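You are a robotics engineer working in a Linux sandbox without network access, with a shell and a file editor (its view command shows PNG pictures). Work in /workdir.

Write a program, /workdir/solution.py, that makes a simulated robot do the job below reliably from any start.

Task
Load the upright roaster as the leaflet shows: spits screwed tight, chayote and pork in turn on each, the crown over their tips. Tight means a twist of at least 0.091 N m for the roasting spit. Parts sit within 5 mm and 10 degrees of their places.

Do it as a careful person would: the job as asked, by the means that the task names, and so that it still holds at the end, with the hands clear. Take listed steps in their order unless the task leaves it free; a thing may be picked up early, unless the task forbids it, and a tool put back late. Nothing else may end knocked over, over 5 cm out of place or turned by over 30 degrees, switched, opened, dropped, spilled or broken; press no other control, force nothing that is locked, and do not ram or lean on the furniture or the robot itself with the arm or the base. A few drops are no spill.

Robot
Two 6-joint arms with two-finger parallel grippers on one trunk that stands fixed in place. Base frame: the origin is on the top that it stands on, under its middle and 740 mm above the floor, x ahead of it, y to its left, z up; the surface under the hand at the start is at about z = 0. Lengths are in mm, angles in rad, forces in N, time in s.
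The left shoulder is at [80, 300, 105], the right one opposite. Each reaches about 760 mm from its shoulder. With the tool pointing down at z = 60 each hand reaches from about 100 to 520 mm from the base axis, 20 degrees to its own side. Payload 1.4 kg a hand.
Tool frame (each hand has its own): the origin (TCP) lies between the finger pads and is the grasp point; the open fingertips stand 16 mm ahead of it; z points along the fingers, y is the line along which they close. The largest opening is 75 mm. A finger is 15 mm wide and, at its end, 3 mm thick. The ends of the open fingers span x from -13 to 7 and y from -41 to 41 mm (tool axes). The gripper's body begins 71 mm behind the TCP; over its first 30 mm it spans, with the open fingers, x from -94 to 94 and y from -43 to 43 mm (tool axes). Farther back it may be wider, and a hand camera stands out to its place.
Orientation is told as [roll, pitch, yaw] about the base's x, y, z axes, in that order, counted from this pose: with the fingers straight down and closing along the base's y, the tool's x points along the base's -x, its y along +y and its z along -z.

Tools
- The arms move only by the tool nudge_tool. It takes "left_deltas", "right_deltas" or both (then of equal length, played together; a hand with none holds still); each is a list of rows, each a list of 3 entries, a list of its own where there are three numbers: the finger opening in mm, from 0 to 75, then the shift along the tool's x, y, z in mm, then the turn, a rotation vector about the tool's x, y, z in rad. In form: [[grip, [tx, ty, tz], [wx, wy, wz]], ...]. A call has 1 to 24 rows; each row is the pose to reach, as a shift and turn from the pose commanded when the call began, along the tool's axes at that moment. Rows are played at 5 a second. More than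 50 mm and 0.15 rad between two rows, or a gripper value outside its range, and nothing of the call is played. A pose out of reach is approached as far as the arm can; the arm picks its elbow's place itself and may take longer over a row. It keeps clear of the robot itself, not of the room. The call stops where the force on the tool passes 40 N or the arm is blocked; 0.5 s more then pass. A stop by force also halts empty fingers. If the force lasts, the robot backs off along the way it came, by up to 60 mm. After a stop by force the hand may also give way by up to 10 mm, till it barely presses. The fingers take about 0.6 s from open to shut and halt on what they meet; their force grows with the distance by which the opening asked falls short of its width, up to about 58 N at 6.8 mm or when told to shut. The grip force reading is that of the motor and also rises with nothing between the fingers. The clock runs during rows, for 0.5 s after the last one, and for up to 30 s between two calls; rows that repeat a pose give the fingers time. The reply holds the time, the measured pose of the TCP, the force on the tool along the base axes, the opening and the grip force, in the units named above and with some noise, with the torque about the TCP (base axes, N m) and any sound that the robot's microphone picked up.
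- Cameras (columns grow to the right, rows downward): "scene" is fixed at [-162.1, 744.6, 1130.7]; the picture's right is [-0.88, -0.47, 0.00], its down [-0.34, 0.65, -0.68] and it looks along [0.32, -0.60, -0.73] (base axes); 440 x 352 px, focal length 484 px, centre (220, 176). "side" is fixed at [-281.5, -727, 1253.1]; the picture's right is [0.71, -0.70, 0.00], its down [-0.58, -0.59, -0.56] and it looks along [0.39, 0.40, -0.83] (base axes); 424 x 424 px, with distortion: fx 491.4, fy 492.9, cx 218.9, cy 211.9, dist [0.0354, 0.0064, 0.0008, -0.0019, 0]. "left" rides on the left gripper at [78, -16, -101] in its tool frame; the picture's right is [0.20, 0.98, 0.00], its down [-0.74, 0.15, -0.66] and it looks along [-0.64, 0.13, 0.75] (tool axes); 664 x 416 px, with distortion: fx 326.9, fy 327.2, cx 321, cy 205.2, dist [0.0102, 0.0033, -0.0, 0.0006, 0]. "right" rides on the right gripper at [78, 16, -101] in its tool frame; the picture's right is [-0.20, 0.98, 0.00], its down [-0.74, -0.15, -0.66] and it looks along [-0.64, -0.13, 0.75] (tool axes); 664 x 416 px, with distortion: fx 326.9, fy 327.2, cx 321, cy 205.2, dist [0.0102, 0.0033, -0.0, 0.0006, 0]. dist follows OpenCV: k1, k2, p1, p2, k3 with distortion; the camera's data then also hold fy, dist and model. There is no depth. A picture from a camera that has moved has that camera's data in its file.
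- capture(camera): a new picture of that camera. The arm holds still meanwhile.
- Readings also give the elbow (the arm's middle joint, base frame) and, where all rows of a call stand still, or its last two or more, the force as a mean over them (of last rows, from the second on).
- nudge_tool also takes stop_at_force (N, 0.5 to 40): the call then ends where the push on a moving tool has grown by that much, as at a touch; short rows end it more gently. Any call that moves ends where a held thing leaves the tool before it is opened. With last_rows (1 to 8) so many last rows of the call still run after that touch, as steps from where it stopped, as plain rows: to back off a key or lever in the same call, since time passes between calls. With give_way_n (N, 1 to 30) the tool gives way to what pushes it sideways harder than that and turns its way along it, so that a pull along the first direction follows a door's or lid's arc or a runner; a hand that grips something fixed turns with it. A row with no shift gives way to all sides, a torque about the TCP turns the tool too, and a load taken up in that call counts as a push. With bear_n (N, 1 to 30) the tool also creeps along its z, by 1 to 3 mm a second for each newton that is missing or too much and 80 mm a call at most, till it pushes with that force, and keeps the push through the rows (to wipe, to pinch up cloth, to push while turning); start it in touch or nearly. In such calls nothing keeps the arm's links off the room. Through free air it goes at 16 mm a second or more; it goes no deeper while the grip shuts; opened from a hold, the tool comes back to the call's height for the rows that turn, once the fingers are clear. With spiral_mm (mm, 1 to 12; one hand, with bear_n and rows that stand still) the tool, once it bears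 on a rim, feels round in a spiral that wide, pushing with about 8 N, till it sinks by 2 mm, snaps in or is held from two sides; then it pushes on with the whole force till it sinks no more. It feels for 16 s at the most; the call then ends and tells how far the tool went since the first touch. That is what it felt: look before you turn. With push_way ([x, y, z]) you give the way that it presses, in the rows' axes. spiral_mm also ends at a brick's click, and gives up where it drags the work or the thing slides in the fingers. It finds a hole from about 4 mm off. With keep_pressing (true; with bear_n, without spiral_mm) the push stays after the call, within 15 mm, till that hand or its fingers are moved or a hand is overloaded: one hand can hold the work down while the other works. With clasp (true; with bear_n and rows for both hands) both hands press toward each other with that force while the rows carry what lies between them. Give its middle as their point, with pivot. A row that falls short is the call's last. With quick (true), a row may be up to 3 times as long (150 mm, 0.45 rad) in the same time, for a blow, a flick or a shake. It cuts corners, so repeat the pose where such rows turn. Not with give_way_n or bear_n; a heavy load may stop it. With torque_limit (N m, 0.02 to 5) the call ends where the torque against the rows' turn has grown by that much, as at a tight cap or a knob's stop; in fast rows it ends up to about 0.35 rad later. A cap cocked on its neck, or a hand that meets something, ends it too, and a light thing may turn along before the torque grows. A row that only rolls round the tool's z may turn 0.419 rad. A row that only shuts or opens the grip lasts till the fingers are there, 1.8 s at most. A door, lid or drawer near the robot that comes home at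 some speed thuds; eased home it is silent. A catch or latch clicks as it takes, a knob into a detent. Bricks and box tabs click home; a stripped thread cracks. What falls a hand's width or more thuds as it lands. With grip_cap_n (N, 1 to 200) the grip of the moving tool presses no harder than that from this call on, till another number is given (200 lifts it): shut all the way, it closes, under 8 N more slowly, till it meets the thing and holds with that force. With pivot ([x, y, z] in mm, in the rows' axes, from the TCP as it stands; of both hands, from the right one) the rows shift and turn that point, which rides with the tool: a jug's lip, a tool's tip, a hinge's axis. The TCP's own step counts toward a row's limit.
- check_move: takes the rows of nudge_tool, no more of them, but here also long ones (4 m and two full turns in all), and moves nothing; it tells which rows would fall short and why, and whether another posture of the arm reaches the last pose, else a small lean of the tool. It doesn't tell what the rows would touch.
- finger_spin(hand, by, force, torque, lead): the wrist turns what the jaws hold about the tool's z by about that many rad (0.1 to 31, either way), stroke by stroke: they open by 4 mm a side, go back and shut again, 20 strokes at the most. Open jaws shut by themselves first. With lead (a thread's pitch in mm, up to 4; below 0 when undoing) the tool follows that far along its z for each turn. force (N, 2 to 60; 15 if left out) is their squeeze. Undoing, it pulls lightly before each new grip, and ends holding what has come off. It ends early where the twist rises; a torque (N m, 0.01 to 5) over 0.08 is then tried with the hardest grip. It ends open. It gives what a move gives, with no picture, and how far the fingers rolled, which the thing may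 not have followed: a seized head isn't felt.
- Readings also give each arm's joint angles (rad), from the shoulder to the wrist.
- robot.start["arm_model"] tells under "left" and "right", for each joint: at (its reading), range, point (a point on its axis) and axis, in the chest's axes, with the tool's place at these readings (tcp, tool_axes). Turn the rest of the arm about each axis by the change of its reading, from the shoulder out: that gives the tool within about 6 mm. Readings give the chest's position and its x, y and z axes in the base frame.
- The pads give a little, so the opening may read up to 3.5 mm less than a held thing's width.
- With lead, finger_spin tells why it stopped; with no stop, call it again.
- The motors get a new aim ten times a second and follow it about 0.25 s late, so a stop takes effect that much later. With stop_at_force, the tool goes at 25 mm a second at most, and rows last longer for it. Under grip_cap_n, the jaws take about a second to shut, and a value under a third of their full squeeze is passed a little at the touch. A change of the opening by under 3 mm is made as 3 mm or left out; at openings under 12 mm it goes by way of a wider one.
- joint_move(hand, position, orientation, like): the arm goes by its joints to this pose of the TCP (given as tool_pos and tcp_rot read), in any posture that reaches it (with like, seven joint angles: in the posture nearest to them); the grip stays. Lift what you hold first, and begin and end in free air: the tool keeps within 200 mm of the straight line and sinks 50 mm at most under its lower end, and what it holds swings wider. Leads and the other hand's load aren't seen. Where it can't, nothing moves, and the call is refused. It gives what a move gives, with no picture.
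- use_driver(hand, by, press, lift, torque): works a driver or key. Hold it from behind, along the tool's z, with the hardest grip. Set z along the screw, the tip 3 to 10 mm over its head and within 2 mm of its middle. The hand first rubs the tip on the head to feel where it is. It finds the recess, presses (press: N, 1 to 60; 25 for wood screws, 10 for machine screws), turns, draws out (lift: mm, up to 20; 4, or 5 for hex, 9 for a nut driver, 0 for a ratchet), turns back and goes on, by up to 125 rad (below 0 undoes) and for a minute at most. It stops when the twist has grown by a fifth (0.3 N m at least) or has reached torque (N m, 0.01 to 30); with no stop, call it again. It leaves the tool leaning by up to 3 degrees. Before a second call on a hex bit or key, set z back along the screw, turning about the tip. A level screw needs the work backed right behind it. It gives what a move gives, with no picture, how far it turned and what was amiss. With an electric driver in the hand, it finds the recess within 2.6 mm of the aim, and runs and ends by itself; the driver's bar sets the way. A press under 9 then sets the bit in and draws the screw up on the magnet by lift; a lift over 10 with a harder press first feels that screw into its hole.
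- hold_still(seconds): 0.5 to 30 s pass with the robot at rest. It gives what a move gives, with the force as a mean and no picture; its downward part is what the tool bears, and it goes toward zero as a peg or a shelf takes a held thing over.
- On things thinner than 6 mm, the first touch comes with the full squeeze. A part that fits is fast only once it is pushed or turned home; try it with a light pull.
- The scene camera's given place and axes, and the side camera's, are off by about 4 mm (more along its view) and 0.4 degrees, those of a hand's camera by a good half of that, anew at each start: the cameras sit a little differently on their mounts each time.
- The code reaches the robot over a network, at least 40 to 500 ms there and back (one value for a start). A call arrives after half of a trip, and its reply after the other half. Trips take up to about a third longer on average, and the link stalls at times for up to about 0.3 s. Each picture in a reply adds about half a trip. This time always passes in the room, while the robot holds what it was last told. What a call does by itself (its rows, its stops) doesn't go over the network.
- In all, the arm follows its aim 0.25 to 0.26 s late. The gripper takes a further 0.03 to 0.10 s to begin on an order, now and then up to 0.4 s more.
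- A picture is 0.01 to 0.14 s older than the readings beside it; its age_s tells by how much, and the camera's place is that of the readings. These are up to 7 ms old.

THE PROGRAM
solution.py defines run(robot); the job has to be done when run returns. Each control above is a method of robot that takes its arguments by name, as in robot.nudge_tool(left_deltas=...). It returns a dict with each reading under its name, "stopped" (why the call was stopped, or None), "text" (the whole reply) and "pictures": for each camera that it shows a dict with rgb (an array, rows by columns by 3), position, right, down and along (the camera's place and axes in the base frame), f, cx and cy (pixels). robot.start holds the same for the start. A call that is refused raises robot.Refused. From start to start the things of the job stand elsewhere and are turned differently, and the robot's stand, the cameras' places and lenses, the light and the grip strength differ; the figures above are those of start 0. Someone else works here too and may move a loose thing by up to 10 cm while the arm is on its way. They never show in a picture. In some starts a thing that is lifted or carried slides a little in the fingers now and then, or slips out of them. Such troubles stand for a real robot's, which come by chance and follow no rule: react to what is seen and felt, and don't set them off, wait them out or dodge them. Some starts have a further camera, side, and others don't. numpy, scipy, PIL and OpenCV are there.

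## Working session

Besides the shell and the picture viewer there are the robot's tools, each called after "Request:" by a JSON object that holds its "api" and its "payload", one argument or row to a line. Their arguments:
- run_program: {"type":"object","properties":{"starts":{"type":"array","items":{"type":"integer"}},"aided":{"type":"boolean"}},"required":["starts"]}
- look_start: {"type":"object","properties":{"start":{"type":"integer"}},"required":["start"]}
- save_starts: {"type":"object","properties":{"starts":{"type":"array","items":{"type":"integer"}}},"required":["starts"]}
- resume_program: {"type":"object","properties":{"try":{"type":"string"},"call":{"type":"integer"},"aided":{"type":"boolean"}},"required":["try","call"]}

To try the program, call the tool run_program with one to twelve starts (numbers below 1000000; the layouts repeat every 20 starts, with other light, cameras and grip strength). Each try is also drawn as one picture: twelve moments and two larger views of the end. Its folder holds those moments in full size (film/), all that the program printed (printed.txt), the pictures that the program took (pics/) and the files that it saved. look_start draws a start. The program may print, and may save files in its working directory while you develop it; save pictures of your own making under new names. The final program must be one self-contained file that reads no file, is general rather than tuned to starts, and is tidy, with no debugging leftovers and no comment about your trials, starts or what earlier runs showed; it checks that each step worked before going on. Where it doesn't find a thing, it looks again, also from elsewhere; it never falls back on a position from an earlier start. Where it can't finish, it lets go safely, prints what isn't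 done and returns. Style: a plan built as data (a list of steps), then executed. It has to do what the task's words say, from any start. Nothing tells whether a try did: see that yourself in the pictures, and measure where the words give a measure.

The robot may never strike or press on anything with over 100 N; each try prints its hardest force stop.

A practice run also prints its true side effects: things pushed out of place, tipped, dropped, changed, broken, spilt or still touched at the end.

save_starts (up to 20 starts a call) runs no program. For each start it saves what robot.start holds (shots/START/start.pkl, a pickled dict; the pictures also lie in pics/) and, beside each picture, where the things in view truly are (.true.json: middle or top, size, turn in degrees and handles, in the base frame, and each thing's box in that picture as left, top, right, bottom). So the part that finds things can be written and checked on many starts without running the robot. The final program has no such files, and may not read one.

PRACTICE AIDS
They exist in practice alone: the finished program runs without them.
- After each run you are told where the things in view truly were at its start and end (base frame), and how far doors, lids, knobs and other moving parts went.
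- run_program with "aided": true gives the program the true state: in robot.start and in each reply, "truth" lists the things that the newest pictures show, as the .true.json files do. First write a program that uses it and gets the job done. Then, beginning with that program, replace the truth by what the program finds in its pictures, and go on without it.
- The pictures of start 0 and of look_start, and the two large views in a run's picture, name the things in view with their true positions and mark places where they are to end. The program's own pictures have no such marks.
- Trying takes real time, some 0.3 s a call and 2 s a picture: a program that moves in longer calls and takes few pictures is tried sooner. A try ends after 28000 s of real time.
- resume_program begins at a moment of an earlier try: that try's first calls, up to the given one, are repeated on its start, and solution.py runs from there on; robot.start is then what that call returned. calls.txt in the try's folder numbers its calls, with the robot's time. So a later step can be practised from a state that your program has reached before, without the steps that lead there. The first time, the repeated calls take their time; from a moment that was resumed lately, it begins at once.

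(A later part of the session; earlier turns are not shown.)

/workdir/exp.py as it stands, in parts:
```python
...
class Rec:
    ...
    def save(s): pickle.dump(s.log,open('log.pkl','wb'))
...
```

View /workdir/runs/061_start140/film.png

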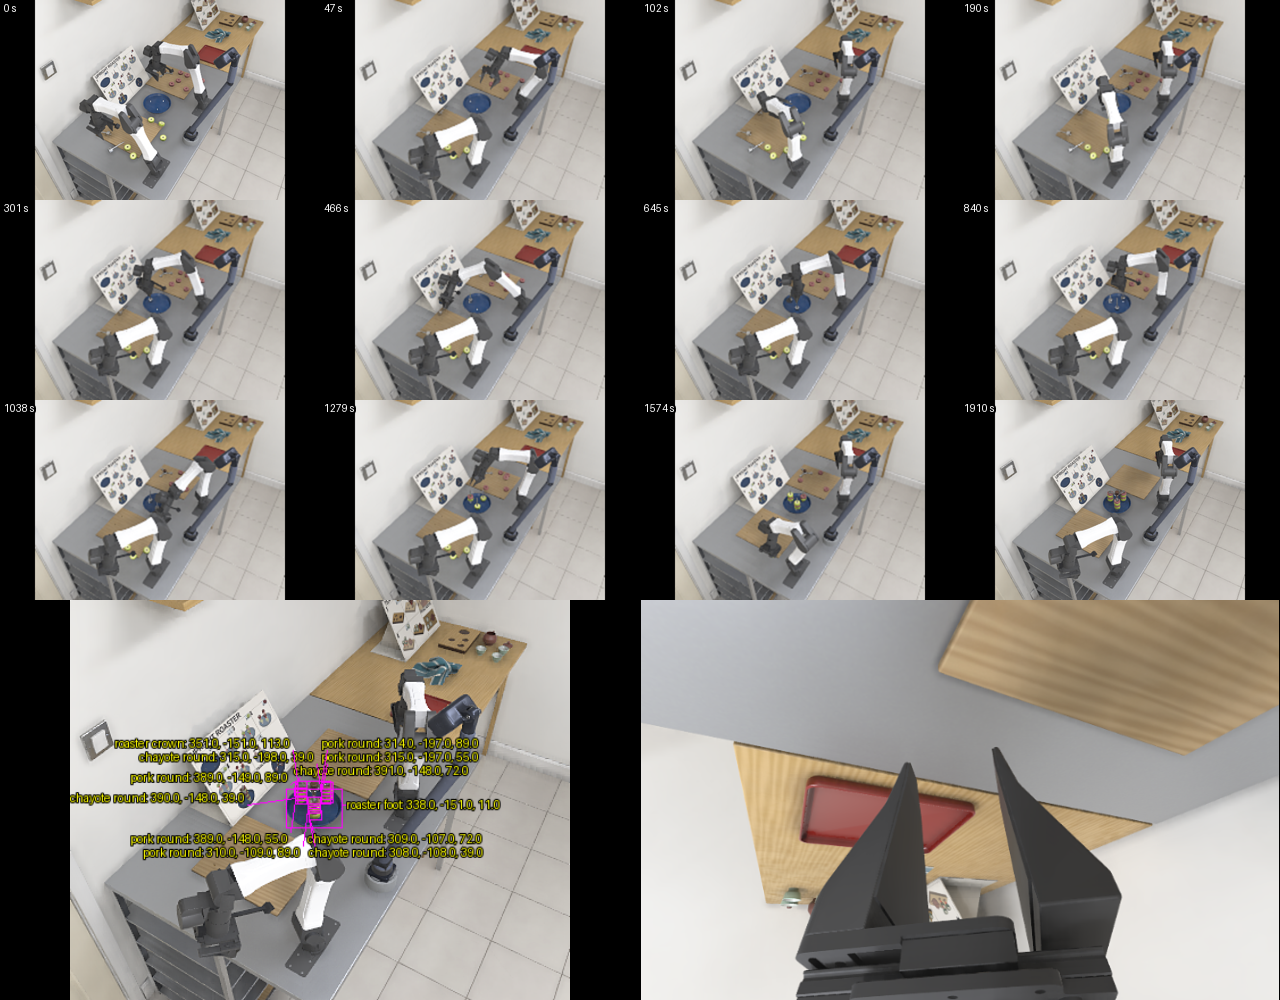

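```bash
cd /workdir && cat > ends.py <<'E'
import sys,glob,os
from PIL import Image,ImageDraw
ds=sorted(d for p in sys.argv[1:] for d in glob.glob(f'runs/{p}_start*'))
m=Image.new('RGB',(498*3,312*((len(ds)+2)//3)))
for i,d in enumerate(ds):
    f=max(glob.glob(d+'/pics/*.png'),key=lambda f:int(os.path.basename(f).split('_')[0]))
    im=Image.open(f).convert('RGB').resize((498,312),Image.LANCZOS); ImageDraw.Draw(im).text((4,4),d[5:],fill=(255,0,0))
    m.paste(im,(498*(i%3),312*(i//3)))
m.save('/tmp/m.png')
E
python3 ends.py 061
```

```text
(no output)
```

View /tmp/m.png

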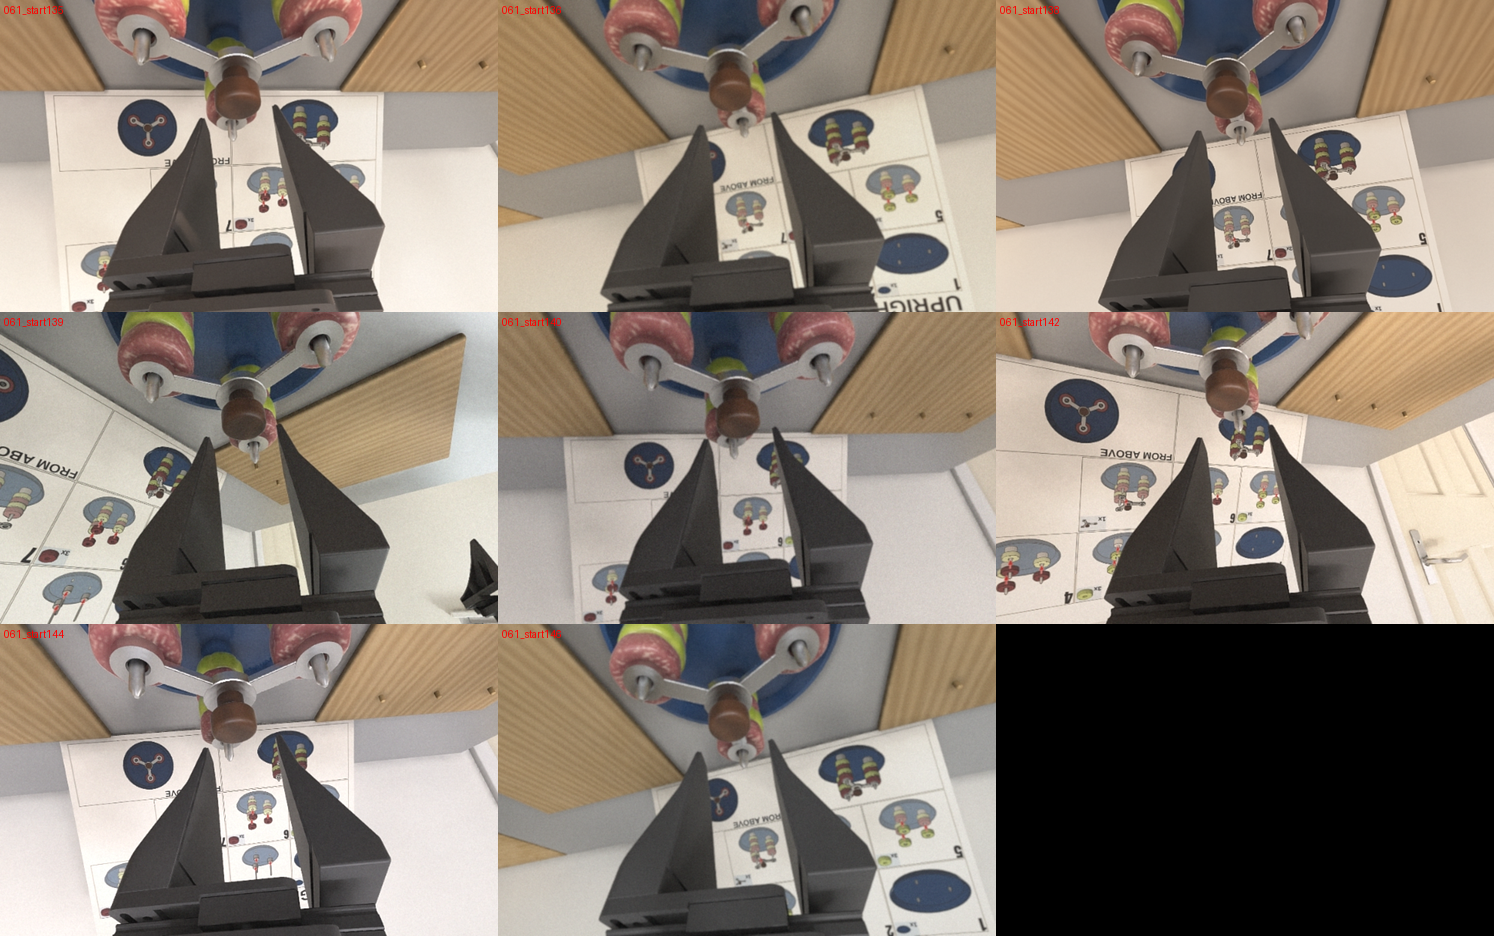

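Request:
{"api": "run_program", "payload": {
  "starts": [141,143,145,147,148,149]
}}

```text
start 141: the program ran to its end; ended at 1766 s after 1220 calls; force stops 0; side effects: none; picture: runs/062_start141/film.png
truly, at the start (base frame, mm): roaster foot middle [349.0, 18.0, 11.0], turned -90.0 degrees; chayote round middle [244.0, 179.0, 19.0], turned -91.0 degrees; pork round middle [156.0, -415.0, 9.0], turned 172.0 degrees; chayote round middle [324.0, 380.0, 19.0], turned -90.0 degrees; pork round middle [424.0, -383.0, 19.0], turned -67.0 degrees; chayote round middle [176.0, 211.0, 9.0], turned -95.0 degrees; pork round middle [229.0, -174.0, 19.0], turned -92.0 degrees; chayote round middle [160.0, 401.0, 9.0], turned 60.0 degrees; pork round middle [329.0, -309.0, 19.0], turned 8.0 degrees; chayote round middle [275.0, 297.0, 19.0], turned -115.0 degrees; pork round middle [217.0, -361.0, 19.0], turned -7.0 degrees; chayote round middle [170.0, 300.0, 9.0], turned -70.0 degrees; pork round middle [324.0, -370.0, 19.0], turned -90.0 degrees; roaster crown middle [455.0, -240.0, 25.0], turned -96.0 degrees; roasting spit middle [457.0, 370.0, 20.0], turned 71.0 degrees; roasting spit middle [387.0, 405.0, 20.0], turned 49.0 degrees
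truly, at the end (base frame, mm): roaster foot middle [351.0, 19.0, 11.0], turned -91.0 degrees; chayote round middle [326.0, 65.0, 39.0], turned -78.0 degrees; pork round middle [325.0, -25.0, 89.0], turned 7.0 degrees; chayote round middle [402.0, 18.0, 39.0], turned 119.0 degrees; pork round middle [402.0, 19.0, 55.0], turned 38.0 degrees; chayote round middle [403.0, 18.0, 72.0], turned -171.0 degrees; pork round middle [404.0, 17.0, 89.0], turned -1.0 degrees; chayote round middle [325.0, 63.0, 72.0], turned -94.0 degrees; pork round middle [326.0, 64.0, 55.0], turned 159.0 degrees; chayote round middle [323.0, -25.0, 39.0], turned 111.0 degrees; pork round middle [325.0, 63.0, 89.0], turned 170.0 degrees; chayote round middle [324.0, -25.0, 72.0], turned 82.0 degrees; pork round middle [325.0, -24.0, 55.0], turned 72.0 degrees; roaster crown middle [364.0, 18.0, 113.0], turned -92.0 degrees; roasting spit middle [324.0, -26.0, 64.0], turned 22.0 degrees; roasting spit middle [326.0, 64.0, 64.0], turned 61.0 degrees
put a pork round on spit 1 (layer 2): the fingers met something above the pork round
put a pork round on spit 1 (layer 2): the fingers met something above the pork round
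The roaster is loaded.

start 143: the program ran to its end; ended at 1765 s after 1257 calls; force stops 0; side effects: none; picture: runs/062_start143/film.png
truly, at the start (base frame, mm): roaster foot middle [335.0, -100.0, 11.0], turned -91.0 degrees; chayote round middle [281.0, 340.0, 15.0], turned 161.0 degrees; pork round middle [236.0, -377.0, 19.0], turned 75.0 degrees; chayote round middle [174.0, 118.0, 9.0], turned 90.0 degrees; pork round middle [324.0, -310.0, 19.0], turned -90.0 degrees; chayote round middle [239.0, 171.0, 19.0], turned -77.0 degrees; pork round middle [248.0, -499.0, 19.0], turned 140.0 degrees; chayote round middle [260.0, 96.0, 19.0], turned 17.0 degrees; pork round middle [324.0, -390.0, 19.0], turned -90.0 degrees; chayote round middle [156.0, 202.0, 9.0], turned -59.0 degrees; pork round middle [172.0, -520.0, 9.0], turned 13.0 degrees; chayote round middle [322.0, 184.0, 19.0], turned 8.0 degrees; pork round middle [388.0, -469.0, 19.0], turned 28.0 degrees; roaster crown middle [438.0, -346.0, 25.0], turned -59.0 degrees; roasting spit middle [446.0, 181.0, 20.0], turned 83.0 degrees; roasting spit middle [357.0, 309.0, 20.0], turned 93.0 degrees
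truly, at the end (base frame, mm): roaster foot middle [335.0, -101.0, 11.0], turned -91.0 degrees; chayote round middle [309.0, -56.0, 72.0], turned -25.0 degrees; pork round middle [309.0, -57.0, 89.0], turned 177.0 degrees; chayote round middle [310.0, -56.0, 39.0], turned 133.0 degrees; pork round middle [309.0, -147.0, 55.0], turned -61.0 degrees; chayote round middle [309.0, -147.0, 39.0], turned -137.0 degrees; pork round middle [310.0, -55.0, 55.0], turned -117.0 degrees; chayote round middle [387.0, -103.0, 39.0], turned -14.0 degrees; pork round middle [387.0, -102.0, 55.0], turned -120.0 degrees; chayote round middle [310.0, -145.0, 72.0], turned -102.0 degrees; pork round middle [386.0, -103.0, 89.0], turned -4.0 degrees; chayote round middle [387.0, -103.0, 72.0], turned -23.0 degrees; pork round middle [308.0, -146.0, 89.0], turned 86.0 degrees; roaster crown middle [349.0, -102.0, 113.0], turned -91.0 degrees; roasting spit middle [308.0, -146.0, 64.0], turned -117.0 degrees; roasting spit middle [310.0, -56.0, 64.0], turned 28.0 degrees
set spit 3 on its stud: the left hand lost its hold
set spit 3 on its stud: the left hand lost its hold
set spit 3 on its stud: the spit is not where it was
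put a chayote round on spit 2 (layer 1): the chayote round is not where it was
The roaster is loaded.

start 145: the program ran to its end; ended at 1789 s after 1288 calls; force stops 0; side effects: none; picture: runs/062_start145/film.png
truly, at the start (base frame, mm): roaster foot middle [344.0, -45.0, 11.0], turned -90.0 degrees; chayote round middle [306.0, 239.0, 19.0], turned -34.0 degrees; chayote round middle [303.0, 359.0, 19.0], turned 160.0 degrees; pork round middle [324.0, -260.0, 19.0], turned -90.0 degrees; chayote round middle [206.0, 257.0, 19.0], turned 180.0 degrees; pork round middle [277.0, -200.0, 19.0], turned 110.0 degrees; chayote round middle [182.0, 340.0, 14.0], turned -111.0 degrees; pork round middle [324.0, -340.0, 19.0], turned -90.0 degrees; chayote round middle [172.0, 123.0, 9.0], turned -156.0 degrees; pork round middle [176.0, -388.0, 9.0], turned -41.0 degrees; chayote round middle [280.0, 92.0, 16.0], turned -65.0 degrees; pork round middle [324.0, -420.0, 19.0], turned -90.0 degrees; roaster crown middle [443.0, -387.0, 25.0], turned -18.0 degrees; roasting spit middle [540.0, 341.0, 15.0], turned -17.0 degrees; roasting spit middle [395.0, 205.0, 20.0], turned 171.0 degrees; roasting spit middle [473.0, 56.0, 10.0], turned 18.0 degrees
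truly, at the end (base frame, mm): roaster foot middle [343.0, -46.0, 11.0], turned -90.0 degrees; chayote round middle [317.0, 0.0, 39.0], turned 26.0 degrees; pork round middle [316.0, -89.0, 89.0], turned 106.0 degrees; chayote round middle [394.0, -47.0, 72.0], turned 27.0 degrees; pork round middle [316.0, -92.0, 55.0], turned -61.0 degrees; chayote round middle [317.0, -2.0, 72.0], turned -106.0 degrees; pork round middle [394.0, -47.0, 89.0], turned -160.0 degrees; chayote round middle [317.0, -90.0, 72.0], turned -6.0 degrees; pork round middle [318.0, -2.0, 55.0], turned 44.0 degrees; chayote round middle [317.0, -91.0, 39.0], turned -127.0 degrees; pork round middle [317.0, -2.0, 89.0], turned -12.0 degrees; chayote round middle [394.0, -47.0, 39.0], turned -96.0 degrees; pork round middle [393.0, -47.0, 55.0], turned 30.0 degrees; roaster crown middle [336.0, -34.0, 113.0], turned 29.0 degrees; roasting spit middle [317.0, -1.0, 64.0], turned 46.0 degrees; roasting spit middle [395.0, -46.0, 64.0], turned -6.0 degrees
set spit 2 on its stud: the spit is not where it was
The roaster is loaded.

start 147: the program ran to its end; ended at 1865 s after 1124 calls; force stops 0; side effects: none; picture: runs/062_start147/film.png
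truly, at the start (base frame, mm): roaster foot middle [361.0, -103.0, 11.0], turned 94.0 degrees; chayote round middle [298.0, 275.0, 19.0], turned 117.0 degrees; pork round middle [176.0, -309.0, 9.0], turned 135.0 degrees; chayote round middle [155.0, 183.0, 9.0], turned -135.0 degrees; pork round middle [394.0, -496.0, 19.0], turned -81.0 degrees; chayote round middle [165.0, 65.0, 9.0], turned -6.0 degrees; pork round middle [186.0, -401.0, 15.0], turned -144.0 degrees; chayote round middle [237.0, 99.0, 19.0], turned 84.0 degrees; pork round middle [324.0, -390.0, 19.0], turned -90.0 degrees; chayote round middle [225.0, 198.0, 19.0], turned -162.0 degrees; pork round middle [224.0, -488.0, 19.0], turned -2.0 degrees; chayote round middle [310.0, 107.0, 19.0], turned 167.0 degrees; pork round middle [331.0, -500.0, 19.0], turned 11.0 degrees; roaster crown middle [492.0, -394.0, 25.0], turned -10.0 degrees; roasting spit middle [519.0, 246.0, 17.0], turned 3.0 degrees; roasting spit middle [475.0, 142.0, 20.0], turned 169.0 degrees
truly, at the end (base frame, mm): roaster foot middle [360.0, -104.0, 11.0], turned 94.0 degrees; chayote round middle [382.0, -58.0, 72.0], turned -14.0 degrees; pork round middle [390.0, -146.0, 89.0], turned -54.0 degrees; chayote round middle [391.0, -146.0, 72.0], turned 111.0 degrees; pork round middle [382.0, -58.0, 89.0], turned 0.0 degrees; chayote round middle [381.0, -57.0, 39.0], turned -44.0 degrees; pork round middle [309.0, -107.0, 89.0], turned -5.0 degrees; chayote round middle [308.0, -108.0, 39.0], turned 59.0 degrees; pork round middle [381.0, -56.0, 55.0], turned 51.0 degrees; chayote round middle [308.0, -107.0, 72.0], turned -173.0 degrees; pork round middle [309.0, -108.0, 55.0], turned 109.0 degrees; chayote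 round middle [389.0, -147.0, 39.0], turned 128.0 degrees; pork round middle [390.0, -147.0, 55.0], turned 61.0 degrees; roaster crown middle [347.0, -104.0, 113.0], turned 95.0 degrees; roasting spit middle [390.0, -147.0, 64.0], turned 52.0 degrees; roasting spit middle [308.0, -108.0, 64.0], turned 46.0 degrees
The roaster is loaded.

start 148: the program ran to its end; ended at 2060 s after 1179 calls; force stops 0; side effects: none; picture: runs/062_start148/film.png
truly, at the start (base frame, mm): roaster foot middle [365.0, -171.0, 11.0], turned -176.0 degrees; chayote round middle [180.0, 241.0, 14.0], turned 117.0 degrees; pork round middle [263.0, -367.0, 19.0], turned 100.0 degrees; chayote round middle [180.0, 61.0, 14.0], turned -56.0 degrees; pork round middle [326.0, -327.0, 19.0], turned -16.0 degrees; chayote round middle [320.0, 240.0, 19.0], turned -171.0 degrees; pork round middle [221.0, -503.0, 19.0], turned -123.0 degrees; chayote round middle [300.0, 74.0, 19.0], turned 125.0 degrees; pork round middle [324.0, -440.0, 19.0], turned -90.0 degrees; chayote round middle [225.0, -12.0, 15.0], turned 107.0 degrees; pork round middle [212.0, -583.0, 15.0], turned 116.0 degrees; chayote round middle [209.0, 159.0, 19.0], turned -45.0 degrees; pork round middle [419.0, -537.0, 19.0], turned -43.0 degrees; roaster crown middle [436.0, -393.0, 25.0], turned -110.0 degrees; roasting spit middle [417.0, 273.0, 16.0], turned 90.0 degrees; roasting spit middle [513.0, 112.0, 14.0], turned -55.0 degrees
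truly, at the end (base frame, mm): roaster foot middle [365.0, -172.0, 11.0], turned -176.0 degrees; chayote round middle [370.0, -225.0, 72.0], turned -149.0 degrees; pork round middle [319.0, -150.0, 89.0], turned 135.0 degrees; chayote round middle [408.0, -144.0, 39.0], turned 147.0 degrees; pork round middle [368.0, -225.0, 55.0], turned 4.0 degrees; chayote round middle [318.0, -148.0, 72.0], turned -132.0 degrees; pork round middle [407.0, -144.0, 89.0], turned 32.0 degrees; chayote round middle [369.0, -225.0, 39.0], turned 87.0 degrees; pork round middle [317.0, -150.0, 55.0], turned -26.0 degrees; chayote round middle [319.0, -150.0, 39.0], turned 74.0 degrees; pork round middle [409.0, -144.0, 55.0], turned -133.0 degrees; chayote round middle [408.0, -144.0, 72.0], turned -100.0 degrees; pork round middle [369.0, -225.0, 89.0], turned 7.0 degrees; roaster crown middle [376.0, -166.0, 113.0], turned -56.0 degrees; roasting spit middle [369.0, -224.0, 64.0], turned -91.0 degrees; roasting spit middle [319.0, -150.0, 64.0], turned -30.0 degrees
put a chayote round on spit 1 (layer 1): the chayote round is not where it was
The roaster is loaded.

start 149: the program ran to its end; ended at 1551 s after 1095 calls; force stops 0; side effects: none; picture: runs/062_start149/film.png
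truly, at the start (base frame, mm): roaster foot middle [344.0, -145.0, 11.0], turned -90.0 degrees; chayote round middle [221.0, 44.0, 19.0], turned 17.0 degrees; pork round middle [208.0, -284.0, 16.0], turned -70.0 degrees; chayote round middle [313.0, -7.0, 16.0], turned 13.0 degrees; pork round middle [353.0, -372.0, 19.0], turned -177.0 degrees; chayote round middle [301.0, 275.0, 19.0], turned -94.0 degrees; pork round middle [299.0, -433.0, 19.0], turned -98.0 degrees; chayote round middle [285.0, 119.0, 19.0], turned -127.0 degrees; pork round middle [340.0, -515.0, 19.0], turned -115.0 degrees; chayote round middle [149.0, 168.0, 9.0], turned 78.0 degrees; pork round middle [258.0, -554.0, 19.0], turned -146.0 degrees; chayote round middle [215.0, 267.0, 19.0], turned -105.0 degrees; pork round middle [432.0, -545.0, 19.0], turned 158.0 degrees; roaster crown middle [452.0, -410.0, 25.0], turned -90.0 degrees; roasting spit middle [519.0, 173.0, 18.0], turned 16.0 degrees; roasting spit middle [360.0, 347.0, 10.0], turned 144.0 degrees
truly, at the end (base frame, mm): roaster foot middle [344.0, -145.0, 11.0], turned -91.0 degrees; chayote round middle [318.0, -100.0, 39.0], turned 2.0 degrees; pork round middle [317.0, -99.0, 89.0], turned -167.0 degrees; chayote round middle [396.0, -146.0, 39.0], turned -31.0 degrees; pork round middle [395.0, -146.0, 55.0], turned -86.0 degrees; chayote round middle [319.0, -100.0, 72.0], turned -60.0 degrees; pork round middle [318.0, -99.0, 55.0], turned -56.0 degrees; chayote round middle [317.0, -190.0, 39.0], turned 159.0 degrees; pork round middle [395.0, -146.0, 89.0], turned -55.0 degrees; chayote round middle [396.0, -145.0, 72.0], turned 48.0 degrees; pork round middle [318.0, -190.0, 55.0], turned -72.0 degrees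; chayote round middle [318.0, -190.0, 72.0], turned 150.0 degrees; pork round middle [317.0, -189.0, 89.0], turned -159.0 degrees; roaster crown middle [358.0, -146.0, 113.0], turned -90.0 degrees; roasting spit middle [317.0, -189.0, 64.0], turned 35.0 degrees; roasting spit middle [396.0, -145.0, 64.0], turned -71.0 degrees
put a chayote round on spit 2 (layer 3): the chayote round is not where it was
The roaster is loaded.
```

Request:
{"api": "run_program", "payload": {
  "starts": [150,151,152,153,154,157]
}}

```text
start 150: the program ran to its end; ended at 1624 s after 1064 calls; force stops 0; side effects: none; picture: runs/063_start150/film.png
truly, at the start (base frame, mm): roaster foot middle [339.0, 195.0, 11.0], turned 11.0 degrees; chayote round middle [263.0, 622.0, 19.0], turned 55.0 degrees; pork round middle [126.0, -166.0, 9.0], turned -164.0 degrees; chayote round middle [107.0, 591.0, 9.0], turned 73.0 degrees; pork round middle [310.0, -30.0, 19.0], turned 50.0 degrees; chayote round middle [95.0, 458.0, 9.0], turned 129.0 degrees; pork round middle [130.0, -34.0, 9.0], turned 115.0 degrees; chayote round middle [175.0, 339.0, 15.0], turned 148.0 degrees; pork round middle [293.0, -113.0, 19.0], turned -78.0 degrees; chayote round middle [257.0, 353.0, 19.0], turned -5.0 degrees; pork round middle [197.0, -3.0, 19.0], turned 7.0 degrees; chayote round middle [203.0, 459.0, 19.0], turned -134.0 degrees; pork round middle [336.0, -208.0, 19.0], turned 12.0 degrees; roaster crown middle [403.0, -64.0, 25.0], turned -90.0 degrees; roasting spit middle [416.0, 620.0, 14.0], turned -97.0 degrees; roasting spit middle [289.0, 502.0, 20.0], turned 136.0 degrees
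truly, at the end (base frame, mm): roaster foot middle [340.0, 195.0, 11.0], turned 10.0 degrees; chayote round middle [299.0, 162.0, 39.0], turned -39.0 degrees; pork round middle [330.0, 246.0, 89.0], turned -153.0 degrees; chayote round middle [387.0, 177.0, 39.0], turned -37.0 degrees; pork round middle [330.0, 245.0, 55.0], turned 74.0 degrees; chayote round middle [330.0, 246.0, 72.0], turned -14.0 degrees; pork round middle [388.0, 176.0, 89.0], turned 96.0 degrees; chayote round middle [299.0, 161.0, 72.0], turned -51.0 degrees; pork round middle [299.0, 162.0, 55.0], turned -7.0 degrees; chayote round middle [388.0, 178.0, 72.0], turned -85.0 degrees; pork round middle [388.0, 177.0, 55.0], turned 76.0 degrees; chayote round middle [330.0, 246.0, 39.0], turned 144.0 degrees; pork round middle [301.0, 162.0, 89.0], turned -16.0 degrees; roaster crown middle [353.0, 190.0, 113.0], turned -109.0 degrees; roasting spit middle [300.0, 161.0, 64.0], turned -140.0 degrees; roasting spit middle [389.0, 177.0, 64.0], turned -103.0 degrees
The roaster is loaded.

start 151: the program ran to its end; ended at 1662 s after 1146 calls; force stops 0; side effects: none; picture: runs/063_start151/film.png
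truly, at the start (base frame, mm): roaster foot middle [344.0, -45.0, 11.0], turned -90.0 degrees; chayote round middle [165.0, 272.0, 9.0], turned 57.0 degrees; pork round middle [244.0, -203.0, 19.0], turned 176.0 degrees; chayote round middle [254.0, 337.0, 19.0], turned 175.0 degrees; pork round middle [327.0, -278.0, 19.0], turned -78.0 degrees; chayote round middle [233.0, 266.0, 19.0], turned -6.0 degrees; pork round middle [164.0, -231.0, 9.0], turned -33.0 degrees; chayote round middle [320.0, 262.0, 19.0], turned 12.0 degrees; pork round middle [346.0, -350.0, 19.0], turned 120.0 degrees; chayote round middle [178.0, 139.0, 9.0], turned -35.0 degrees; pork round middle [161.0, -323.0, 9.0], turned 45.0 degrees; chayote round middle [252.0, 136.0, 19.0], turned 104.0 degrees; pork round middle [421.0, -446.0, 19.0], turned -48.0 degrees; roaster crown middle [443.0, -285.0, 25.0], turned 92.0 degrees; roasting spit middle [514.0, 330.0, 14.0], turned 160.0 degrees; roasting spit middle [396.0, 273.0, 20.0], turned -165.0 degrees
truly, at the end (base frame, mm): roaster foot middle [344.0, -44.0, 11.0], turned -89.0 degrees; chayote round middle [317.0, -90.0, 72.0], turned 1.0 degrees; pork round middle [319.0, -89.0, 55.0], turned -138.0 degrees; chayote round middle [395.0, -44.0, 72.0], turned -154.0 degrees; pork round middle [316.0, -1.0, 55.0], turned -122.0 degrees; chayote round middle [316.0, -1.0, 72.0], turned -155.0 degrees; pork round middle [318.0, -1.0, 89.0], turned 148.0 degrees; chayote round middle [317.0, 0.0, 39.0], turned -107.0 degrees; pork round middle [397.0, -44.0, 55.0], turned -101.0 degrees; chayote round middle [396.0, -44.0, 39.0], turned -18.0 degrees; pork round middle [317.0, -90.0, 89.0], turned 34.0 degrees; chayote round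 middle [318.0, -90.0, 39.0], turned 128.0 degrees; pork round middle [394.0, -43.0, 89.0], turned 11.0 degrees; roaster crown middle [336.0, -33.0, 113.0], turned 31.0 degrees; roasting spit middle [319.0, -90.0, 64.0], turned -41.0 degrees; roasting spit middle [396.0, -43.0, 64.0], turned 41.0 degrees
put a chayote round on spit 3 (layer 1): the chayote round is not where it was
The roaster is loaded.

start 152: the program ran to its end; ended at 2194 s after 1240 calls; force stops 0; side effects: none; picture: runs/063_start152/film.png
truly, at the start (base frame, mm): roaster foot middle [344.0, 155.0, 11.0], turned -90.0 degrees; chayote round middle [173.0, 384.0, 9.0], turned -117.0 degrees; pork round middle [239.0, -107.0, 19.0], turned -113.0 degrees; chayote round middle [165.0, 580.0, 9.0], turned 167.0 degrees; pork round middle [324.0, -60.0, 19.0], turned -90.0 degrees; chayote round middle [153.0, 488.0, 9.0], turned 6.0 degrees; pork round middle [172.0, -98.0, 9.0], turned 132.0 degrees; chayote round middle [152.0, 301.0, 9.0], turned 123.0 degrees; pork round middle [329.0, -172.0, 19.0], turned -119.0 degrees; chayote round middle [290.0, 519.0, 19.0], turned -36.0 degrees; pork round middle [175.0, 15.0, 9.0], turned 160.0 degrees; chayote round middle [233.0, 310.0, 19.0], turned 6.0 degrees; pork round middle [349.0, -240.0, 19.0], turned 104.0 degrees; roaster crown middle [457.0, -167.0, 25.0], turned -87.0 degrees; roasting spit middle [438.0, 518.0, 20.0], turned 109.0 degrees; roasting spit middle [384.0, 560.0, 20.0], turned 79.0 degrees
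truly, at the end (base frame, mm): roaster foot middle [344.0, 155.0, 11.0], turned -89.0 degrees; chayote round middle [318.0, 201.0, 72.0], turned -116.0 degrees; pork round middle [317.0, 110.0, 55.0], turned -82.0 degrees; chayote round middle [396.0, 157.0, 39.0], turned 63.0 degrees; pork round middle [396.0, 156.0, 89.0], turned -45.0 degrees; chayote round middle [319.0, 111.0, 39.0], turned -67.0 degrees; pork round middle [319.0, 200.0, 55.0], turned 133.0 degrees; chayote round middle [318.0, 110.0, 72.0], turned -73.0 degrees; pork round middle [317.0, 201.0, 89.0], turned -133.0 degrees; chayote round middle [319.0, 200.0, 39.0], turned -96.0 degrees; pork round middle [396.0, 157.0, 55.0], turned -170.0 degrees; chayote round middle [395.0, 157.0, 72.0], turned -83.0 degrees; pork round middle [318.0, 110.0, 89.0], turned 91.0 degrees; roaster crown middle [356.0, 155.0, 113.0], turned -89.0 degrees; roasting spit middle [396.0, 156.0, 64.0], turned 98.0 degrees; roasting spit middle [319.0, 110.0, 64.0], turned 16.0 degrees
put a pork round on spit 3 (layer 4): the pork round doesn't sit in the hand as it should
The roaster is loaded.

start 153: the program ran to its end; ended at 1928 s after 1288 calls; force stops 0; side effects: none; picture: runs/063_start153/film.png
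truly, at the start (base frame, mm): roaster foot middle [392.0, 58.0, 11.0], turned 94.0 degrees; chayote round middle [314.0, 356.0, 19.0], turned -96.0 degrees; pork round middle [162.0, -262.0, 9.0], turned -103.0 degrees; chayote round middle [147.0, 213.0, 9.0], turned -156.0 degrees; pork round middle [324.0, -160.0, 19.0], turned -90.0 degrees; chayote round middle [148.0, 346.0, 9.0], turned 103.0 degrees; pork round middle [216.0, -359.0, 19.0], turned 133.0 degrees; chayote round middle [307.0, 478.0, 19.0], turned -138.0 degrees; pork round middle [324.0, -240.0, 19.0], turned -90.0 degrees; chayote round middle [241.0, 372.0, 19.0], turned -12.0 degrees; pork round middle [180.0, -84.0, 9.0], turned 146.0 degrees; chayote round middle [178.0, 455.0, 9.0], turned 5.0 degrees; pork round middle [324.0, -320.0, 19.0], turned -90.0 degrees; roaster crown middle [445.0, -275.0, 25.0], turned -114.0 degrees; roasting spit middle [392.0, 447.0, 20.0], turned 108.0 degrees; roasting spit middle [534.0, 476.0, 15.0], turned 11.0 degrees
truly, at the end (base frame, mm): roaster foot middle [392.0, 58.0, 11.0], turned 95.0 degrees; chayote round middle [414.0, 106.0, 39.0], turned 132.0 degrees; pork round middle [340.0, 53.0, 89.0], turned 100.0 degrees; chayote round middle [413.0, 106.0, 72.0], turned 58.0 degrees; pork round middle [416.0, 105.0, 55.0], turned -60.0 degrees; chayote round middle [340.0, 53.0, 72.0], turned -122.0 degrees; pork round middle [340.0, 55.0, 55.0], turned 121.0 degrees; chayote round middle [421.0, 16.0, 39.0], turned 73.0 degrees; pork round middle [421.0, 14.0, 89.0], turned -144.0 degrees; chayote round middle [341.0, 53.0, 39.0], turned -142.0 degrees; pork round middle [421.0, 14.0, 55.0], turned 179.0 degrees; chayote round middle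 [421.0, 17.0, 72.0], turned -21.0 degrees; pork round middle [413.0, 106.0, 89.0], turned 35.0 degrees; roaster crown middle [397.0, 70.0, 113.0], turned -25.0 degrees; roasting spit middle [421.0, 15.0, 64.0], turned -11.0 degrees; roasting spit middle [340.0, 54.0, 64.0], turned -71.0 degrees
The roaster is loaded.

start 154: the program ran to its end; ended at 2012 s after 1121 calls; force stops 0; side effects: none; picture: runs/063_start154/film.png
truly, at the start (base frame, mm): roaster foot middle [355.0, -252.0, 11.0], turned -91.0 degrees; chayote round middle [148.0, 61.0, 9.0], turned -139.0 degrees; pork round middle [245.0, -385.0, 17.0], turned 91.0 degrees; chayote round middle [302.0, 112.0, 19.0], turned 23.0 degrees; pork round middle [394.0, -603.0, 19.0], turned -96.0 degrees; chayote round middle [279.0, 39.0, 19.0], turned 139.0 degrees; pork round middle [179.0, -569.0, 13.0], turned -166.0 degrees; chayote round middle [180.0, -42.0, 14.0], turned -13.0 degrees; pork round middle [455.0, -620.0, 19.0], turned 5.0 degrees; chayote round middle [173.0, 164.0, 9.0], turned -25.0 degrees; pork round middle [179.0, -441.0, 14.0], turned -147.0 degrees; chayote round middle [285.0, -44.0, 19.0], turned -31.0 degrees; pork round middle [337.0, -487.0, 19.0], turned -10.0 degrees; roaster crown middle [452.0, -510.0, 25.0], turned -90.0 degrees; roasting spit middle [447.0, 170.0, 20.0], turned 59.0 degrees; roasting spit middle [539.0, 104.0, 15.0], turned -23.0 degrees
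truly, at the end (base frame, mm): roaster foot middle [356.0, -252.0, 11.0], turned -91.0 degrees; chayote round middle [328.0, -296.0, 39.0], turned 145.0 degrees; pork round middle [328.0, -297.0, 55.0], turned 0.0 degrees; chayote round middle [330.0, -207.0, 72.0], turned -22.0 degrees; pork round middle [330.0, -206.0, 89.0], turned -82.0 degrees; chayote round middle [407.0, -253.0, 72.0], turned 79.0 degrees; pork round middle [406.0, -253.0, 55.0], turned 14.0 degrees; chayote round middle [406.0, -253.0, 39.0], turned -178.0 degrees; pork round middle [328.0, -296.0, 89.0], turned 4.0 degrees; chayote round middle [329.0, -297.0, 72.0], turned -8.0 degrees; pork round middle [407.0, -254.0, 89.0], turned 31.0 degrees; chayote round middle [329.0, -207.0, 39.0], turned -58.0 degrees; pork round middle [329.0, -208.0, 55.0], turned 35.0 degrees; roaster crown middle [368.0, -253.0, 113.0], turned -91.0 degrees; roasting spit middle [330.0, -207.0, 64.0], turned 19.0 degrees; roasting spit middle [329.0, -297.0, 64.0], turned -42.0 degrees
The roaster is loaded.

start 157: the program ran to its end; ended at 1868 s after 1275 calls; force stops 0; side effects: none; picture: runs/063_start157/film.png
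truly, at the start (base frame, mm): roaster foot middle [389.0, -105.0, 11.0], turned 8.0 degrees; chayote round middle [277.0, 327.0, 19.0], turned -133.0 degrees; pork round middle [155.0, -426.0, 9.0], turned -17.0 degrees; chayote round middle [180.0, 49.0, 14.0], turned -126.0 degrees; pork round middle [324.0, -310.0, 19.0], turned -90.0 degrees; chayote round middle [174.0, 151.0, 9.0], turned -68.0 degrees; pork round middle [144.0, -252.0, 9.0], turned -75.0 degrees; chayote round middle [151.0, 256.0, 9.0], turned -41.0 degrees; pork round middle [427.0, -344.0, 19.0], turned -154.0 degrees; chayote round middle [312.0, 141.0, 19.0], turned 52.0 degrees; pork round middle [175.0, -359.0, 9.0], turned -112.0 degrees; chayote round middle [312.0, 219.0, 19.0], turned 15.0 degrees; pork round middle [519.0, -408.0, 19.0], turned 81.0 degrees; roaster crown middle [427.0, -514.0, 25.0], turned -108.0 degrees; roasting spit middle [371.0, 268.0, 20.0], turned 124.0 degrees; roasting spit middle [501.0, 225.0, 18.0], turned -10.0 degrees
truly, at the end (base frame, mm): roaster foot middle [390.0, -106.0, 11.0], turned 8.0 degrees; chayote round middle [382.0, -53.0, 72.0], turned -112.0 degrees; pork round middle [347.0, -137.0, 55.0], turned 157.0 degrees; chayote round middle [438.0, -125.0, 39.0], turned 92.0 degrees; pork round middle [437.0, -125.0, 55.0], turned -143.0 degrees; chayote round middle [382.0, -54.0, 39.0], turned -60.0 degrees; pork round middle [383.0, -54.0, 89.0], turned 97.0 degrees; chayote round middle [348.0, -138.0, 72.0], turned -80.0 degrees; pork round middle [383.0, -55.0, 55.0], turned -116.0 degrees; chayote round middle [349.0, -138.0, 39.0], turned 16.0 degrees; pork round middle [349.0, -138.0, 89.0], turned 16.0 degrees; chayote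 round middle [439.0, -126.0, 72.0], turned -25.0 degrees; pork round middle [438.0, -124.0, 89.0], turned 134.0 degrees; roaster crown middle [402.0, -111.0, 113.0], turned -113.0 degrees; roasting spit middle [438.0, -125.0, 64.0], turned 17.0 degrees; roasting spit middle [349.0, -137.0, 64.0], turned -75.0 degrees
set spit 3 on its stud: the spit is not where it was
The roaster is loaded.
```

```bash
cd /workdir && cmp solution.py final_v3.py && for d in runs/06[123]_start*; do cmp -s $d/solution.py solution.py || echo "differs $d"; done; grep -c "lost its hold" runs/06[123]_start*/printed.txt | grep -v ":0"; cat runs/06[123]_start*/printed.txt | sed 's/^[^:]*: //; s/chayote round\|pork round\|spit\b/X/; s/left\|right/a/' | sort | uniq -c; python3 ends.py 062 063
```

```text
runs/061_start139/printed.txt:1
runs/061_start140/printed.txt:4
runs/061_start142/printed.txt:1
runs/062_start143/printed.txt:2
     20 The roaster is loaded.
      1 no grip is within reach
      2 the X doesn't sit in the hand as it should
      8 the X is not where it was
      8 the a hand lost its hold
      1 the fingers didn't shut on the X
      2 the fingers met something above the X
```

View /tmp/m.png

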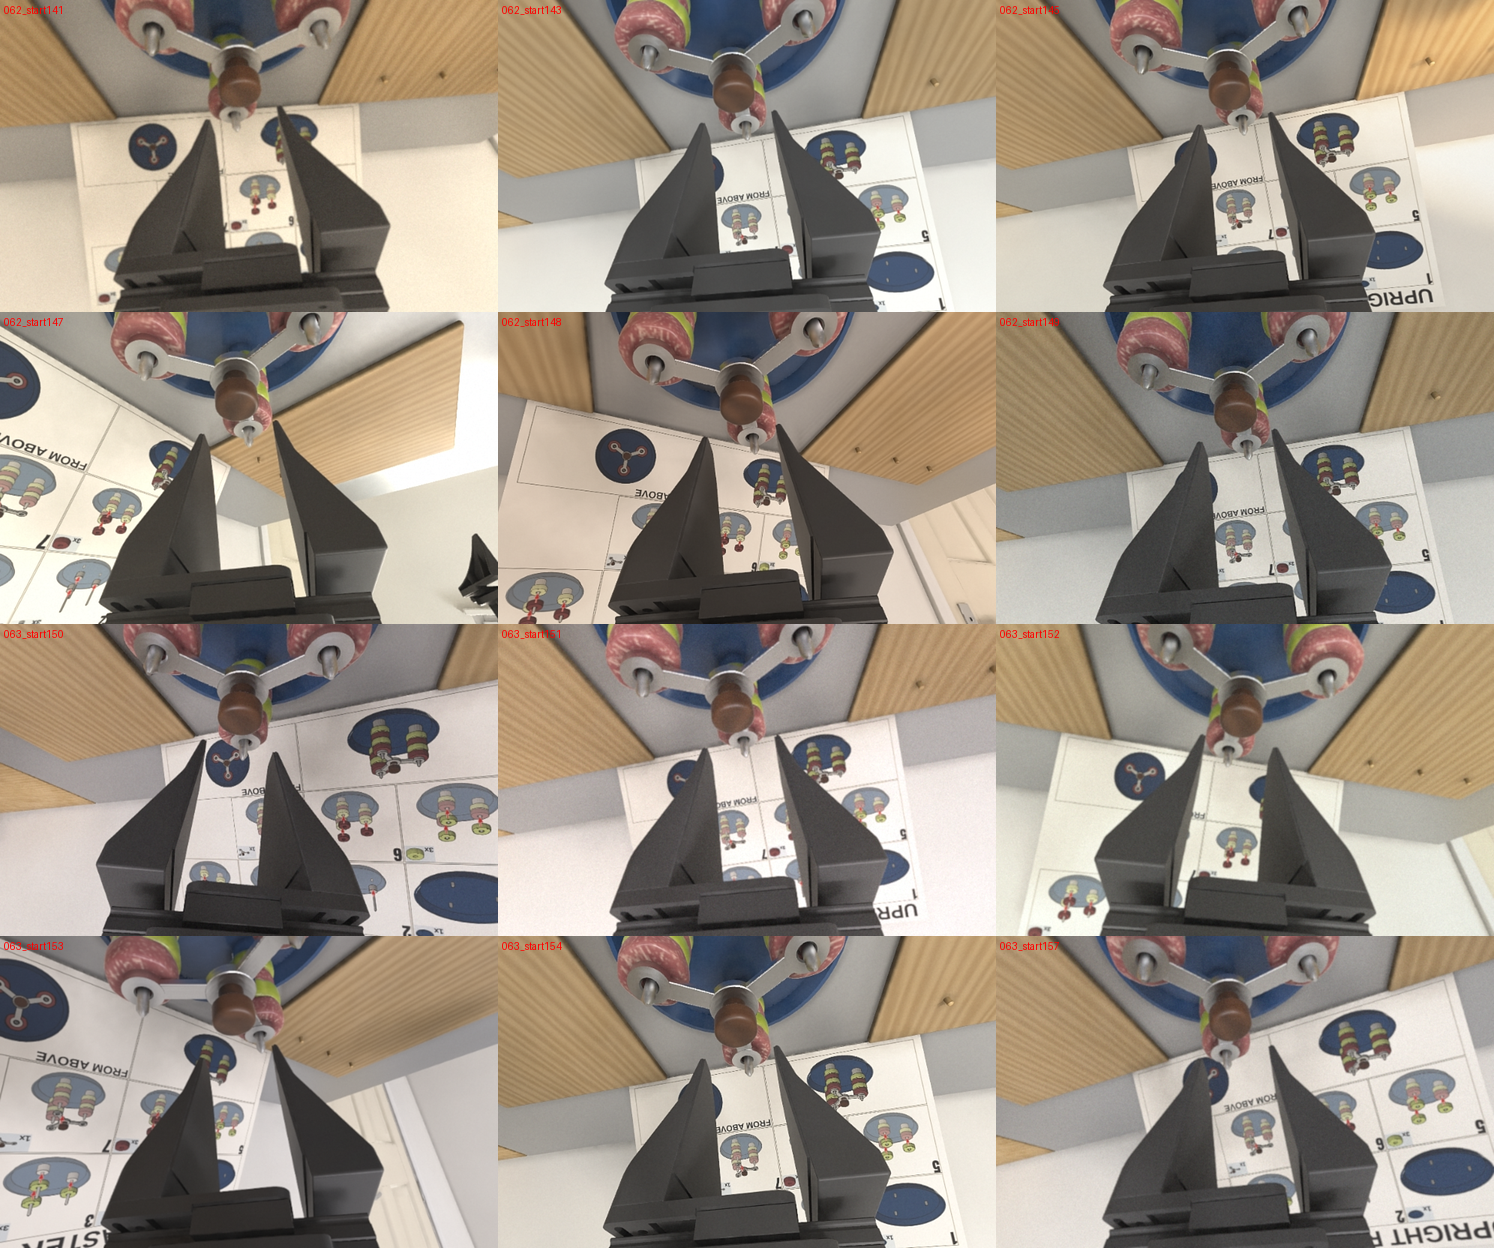

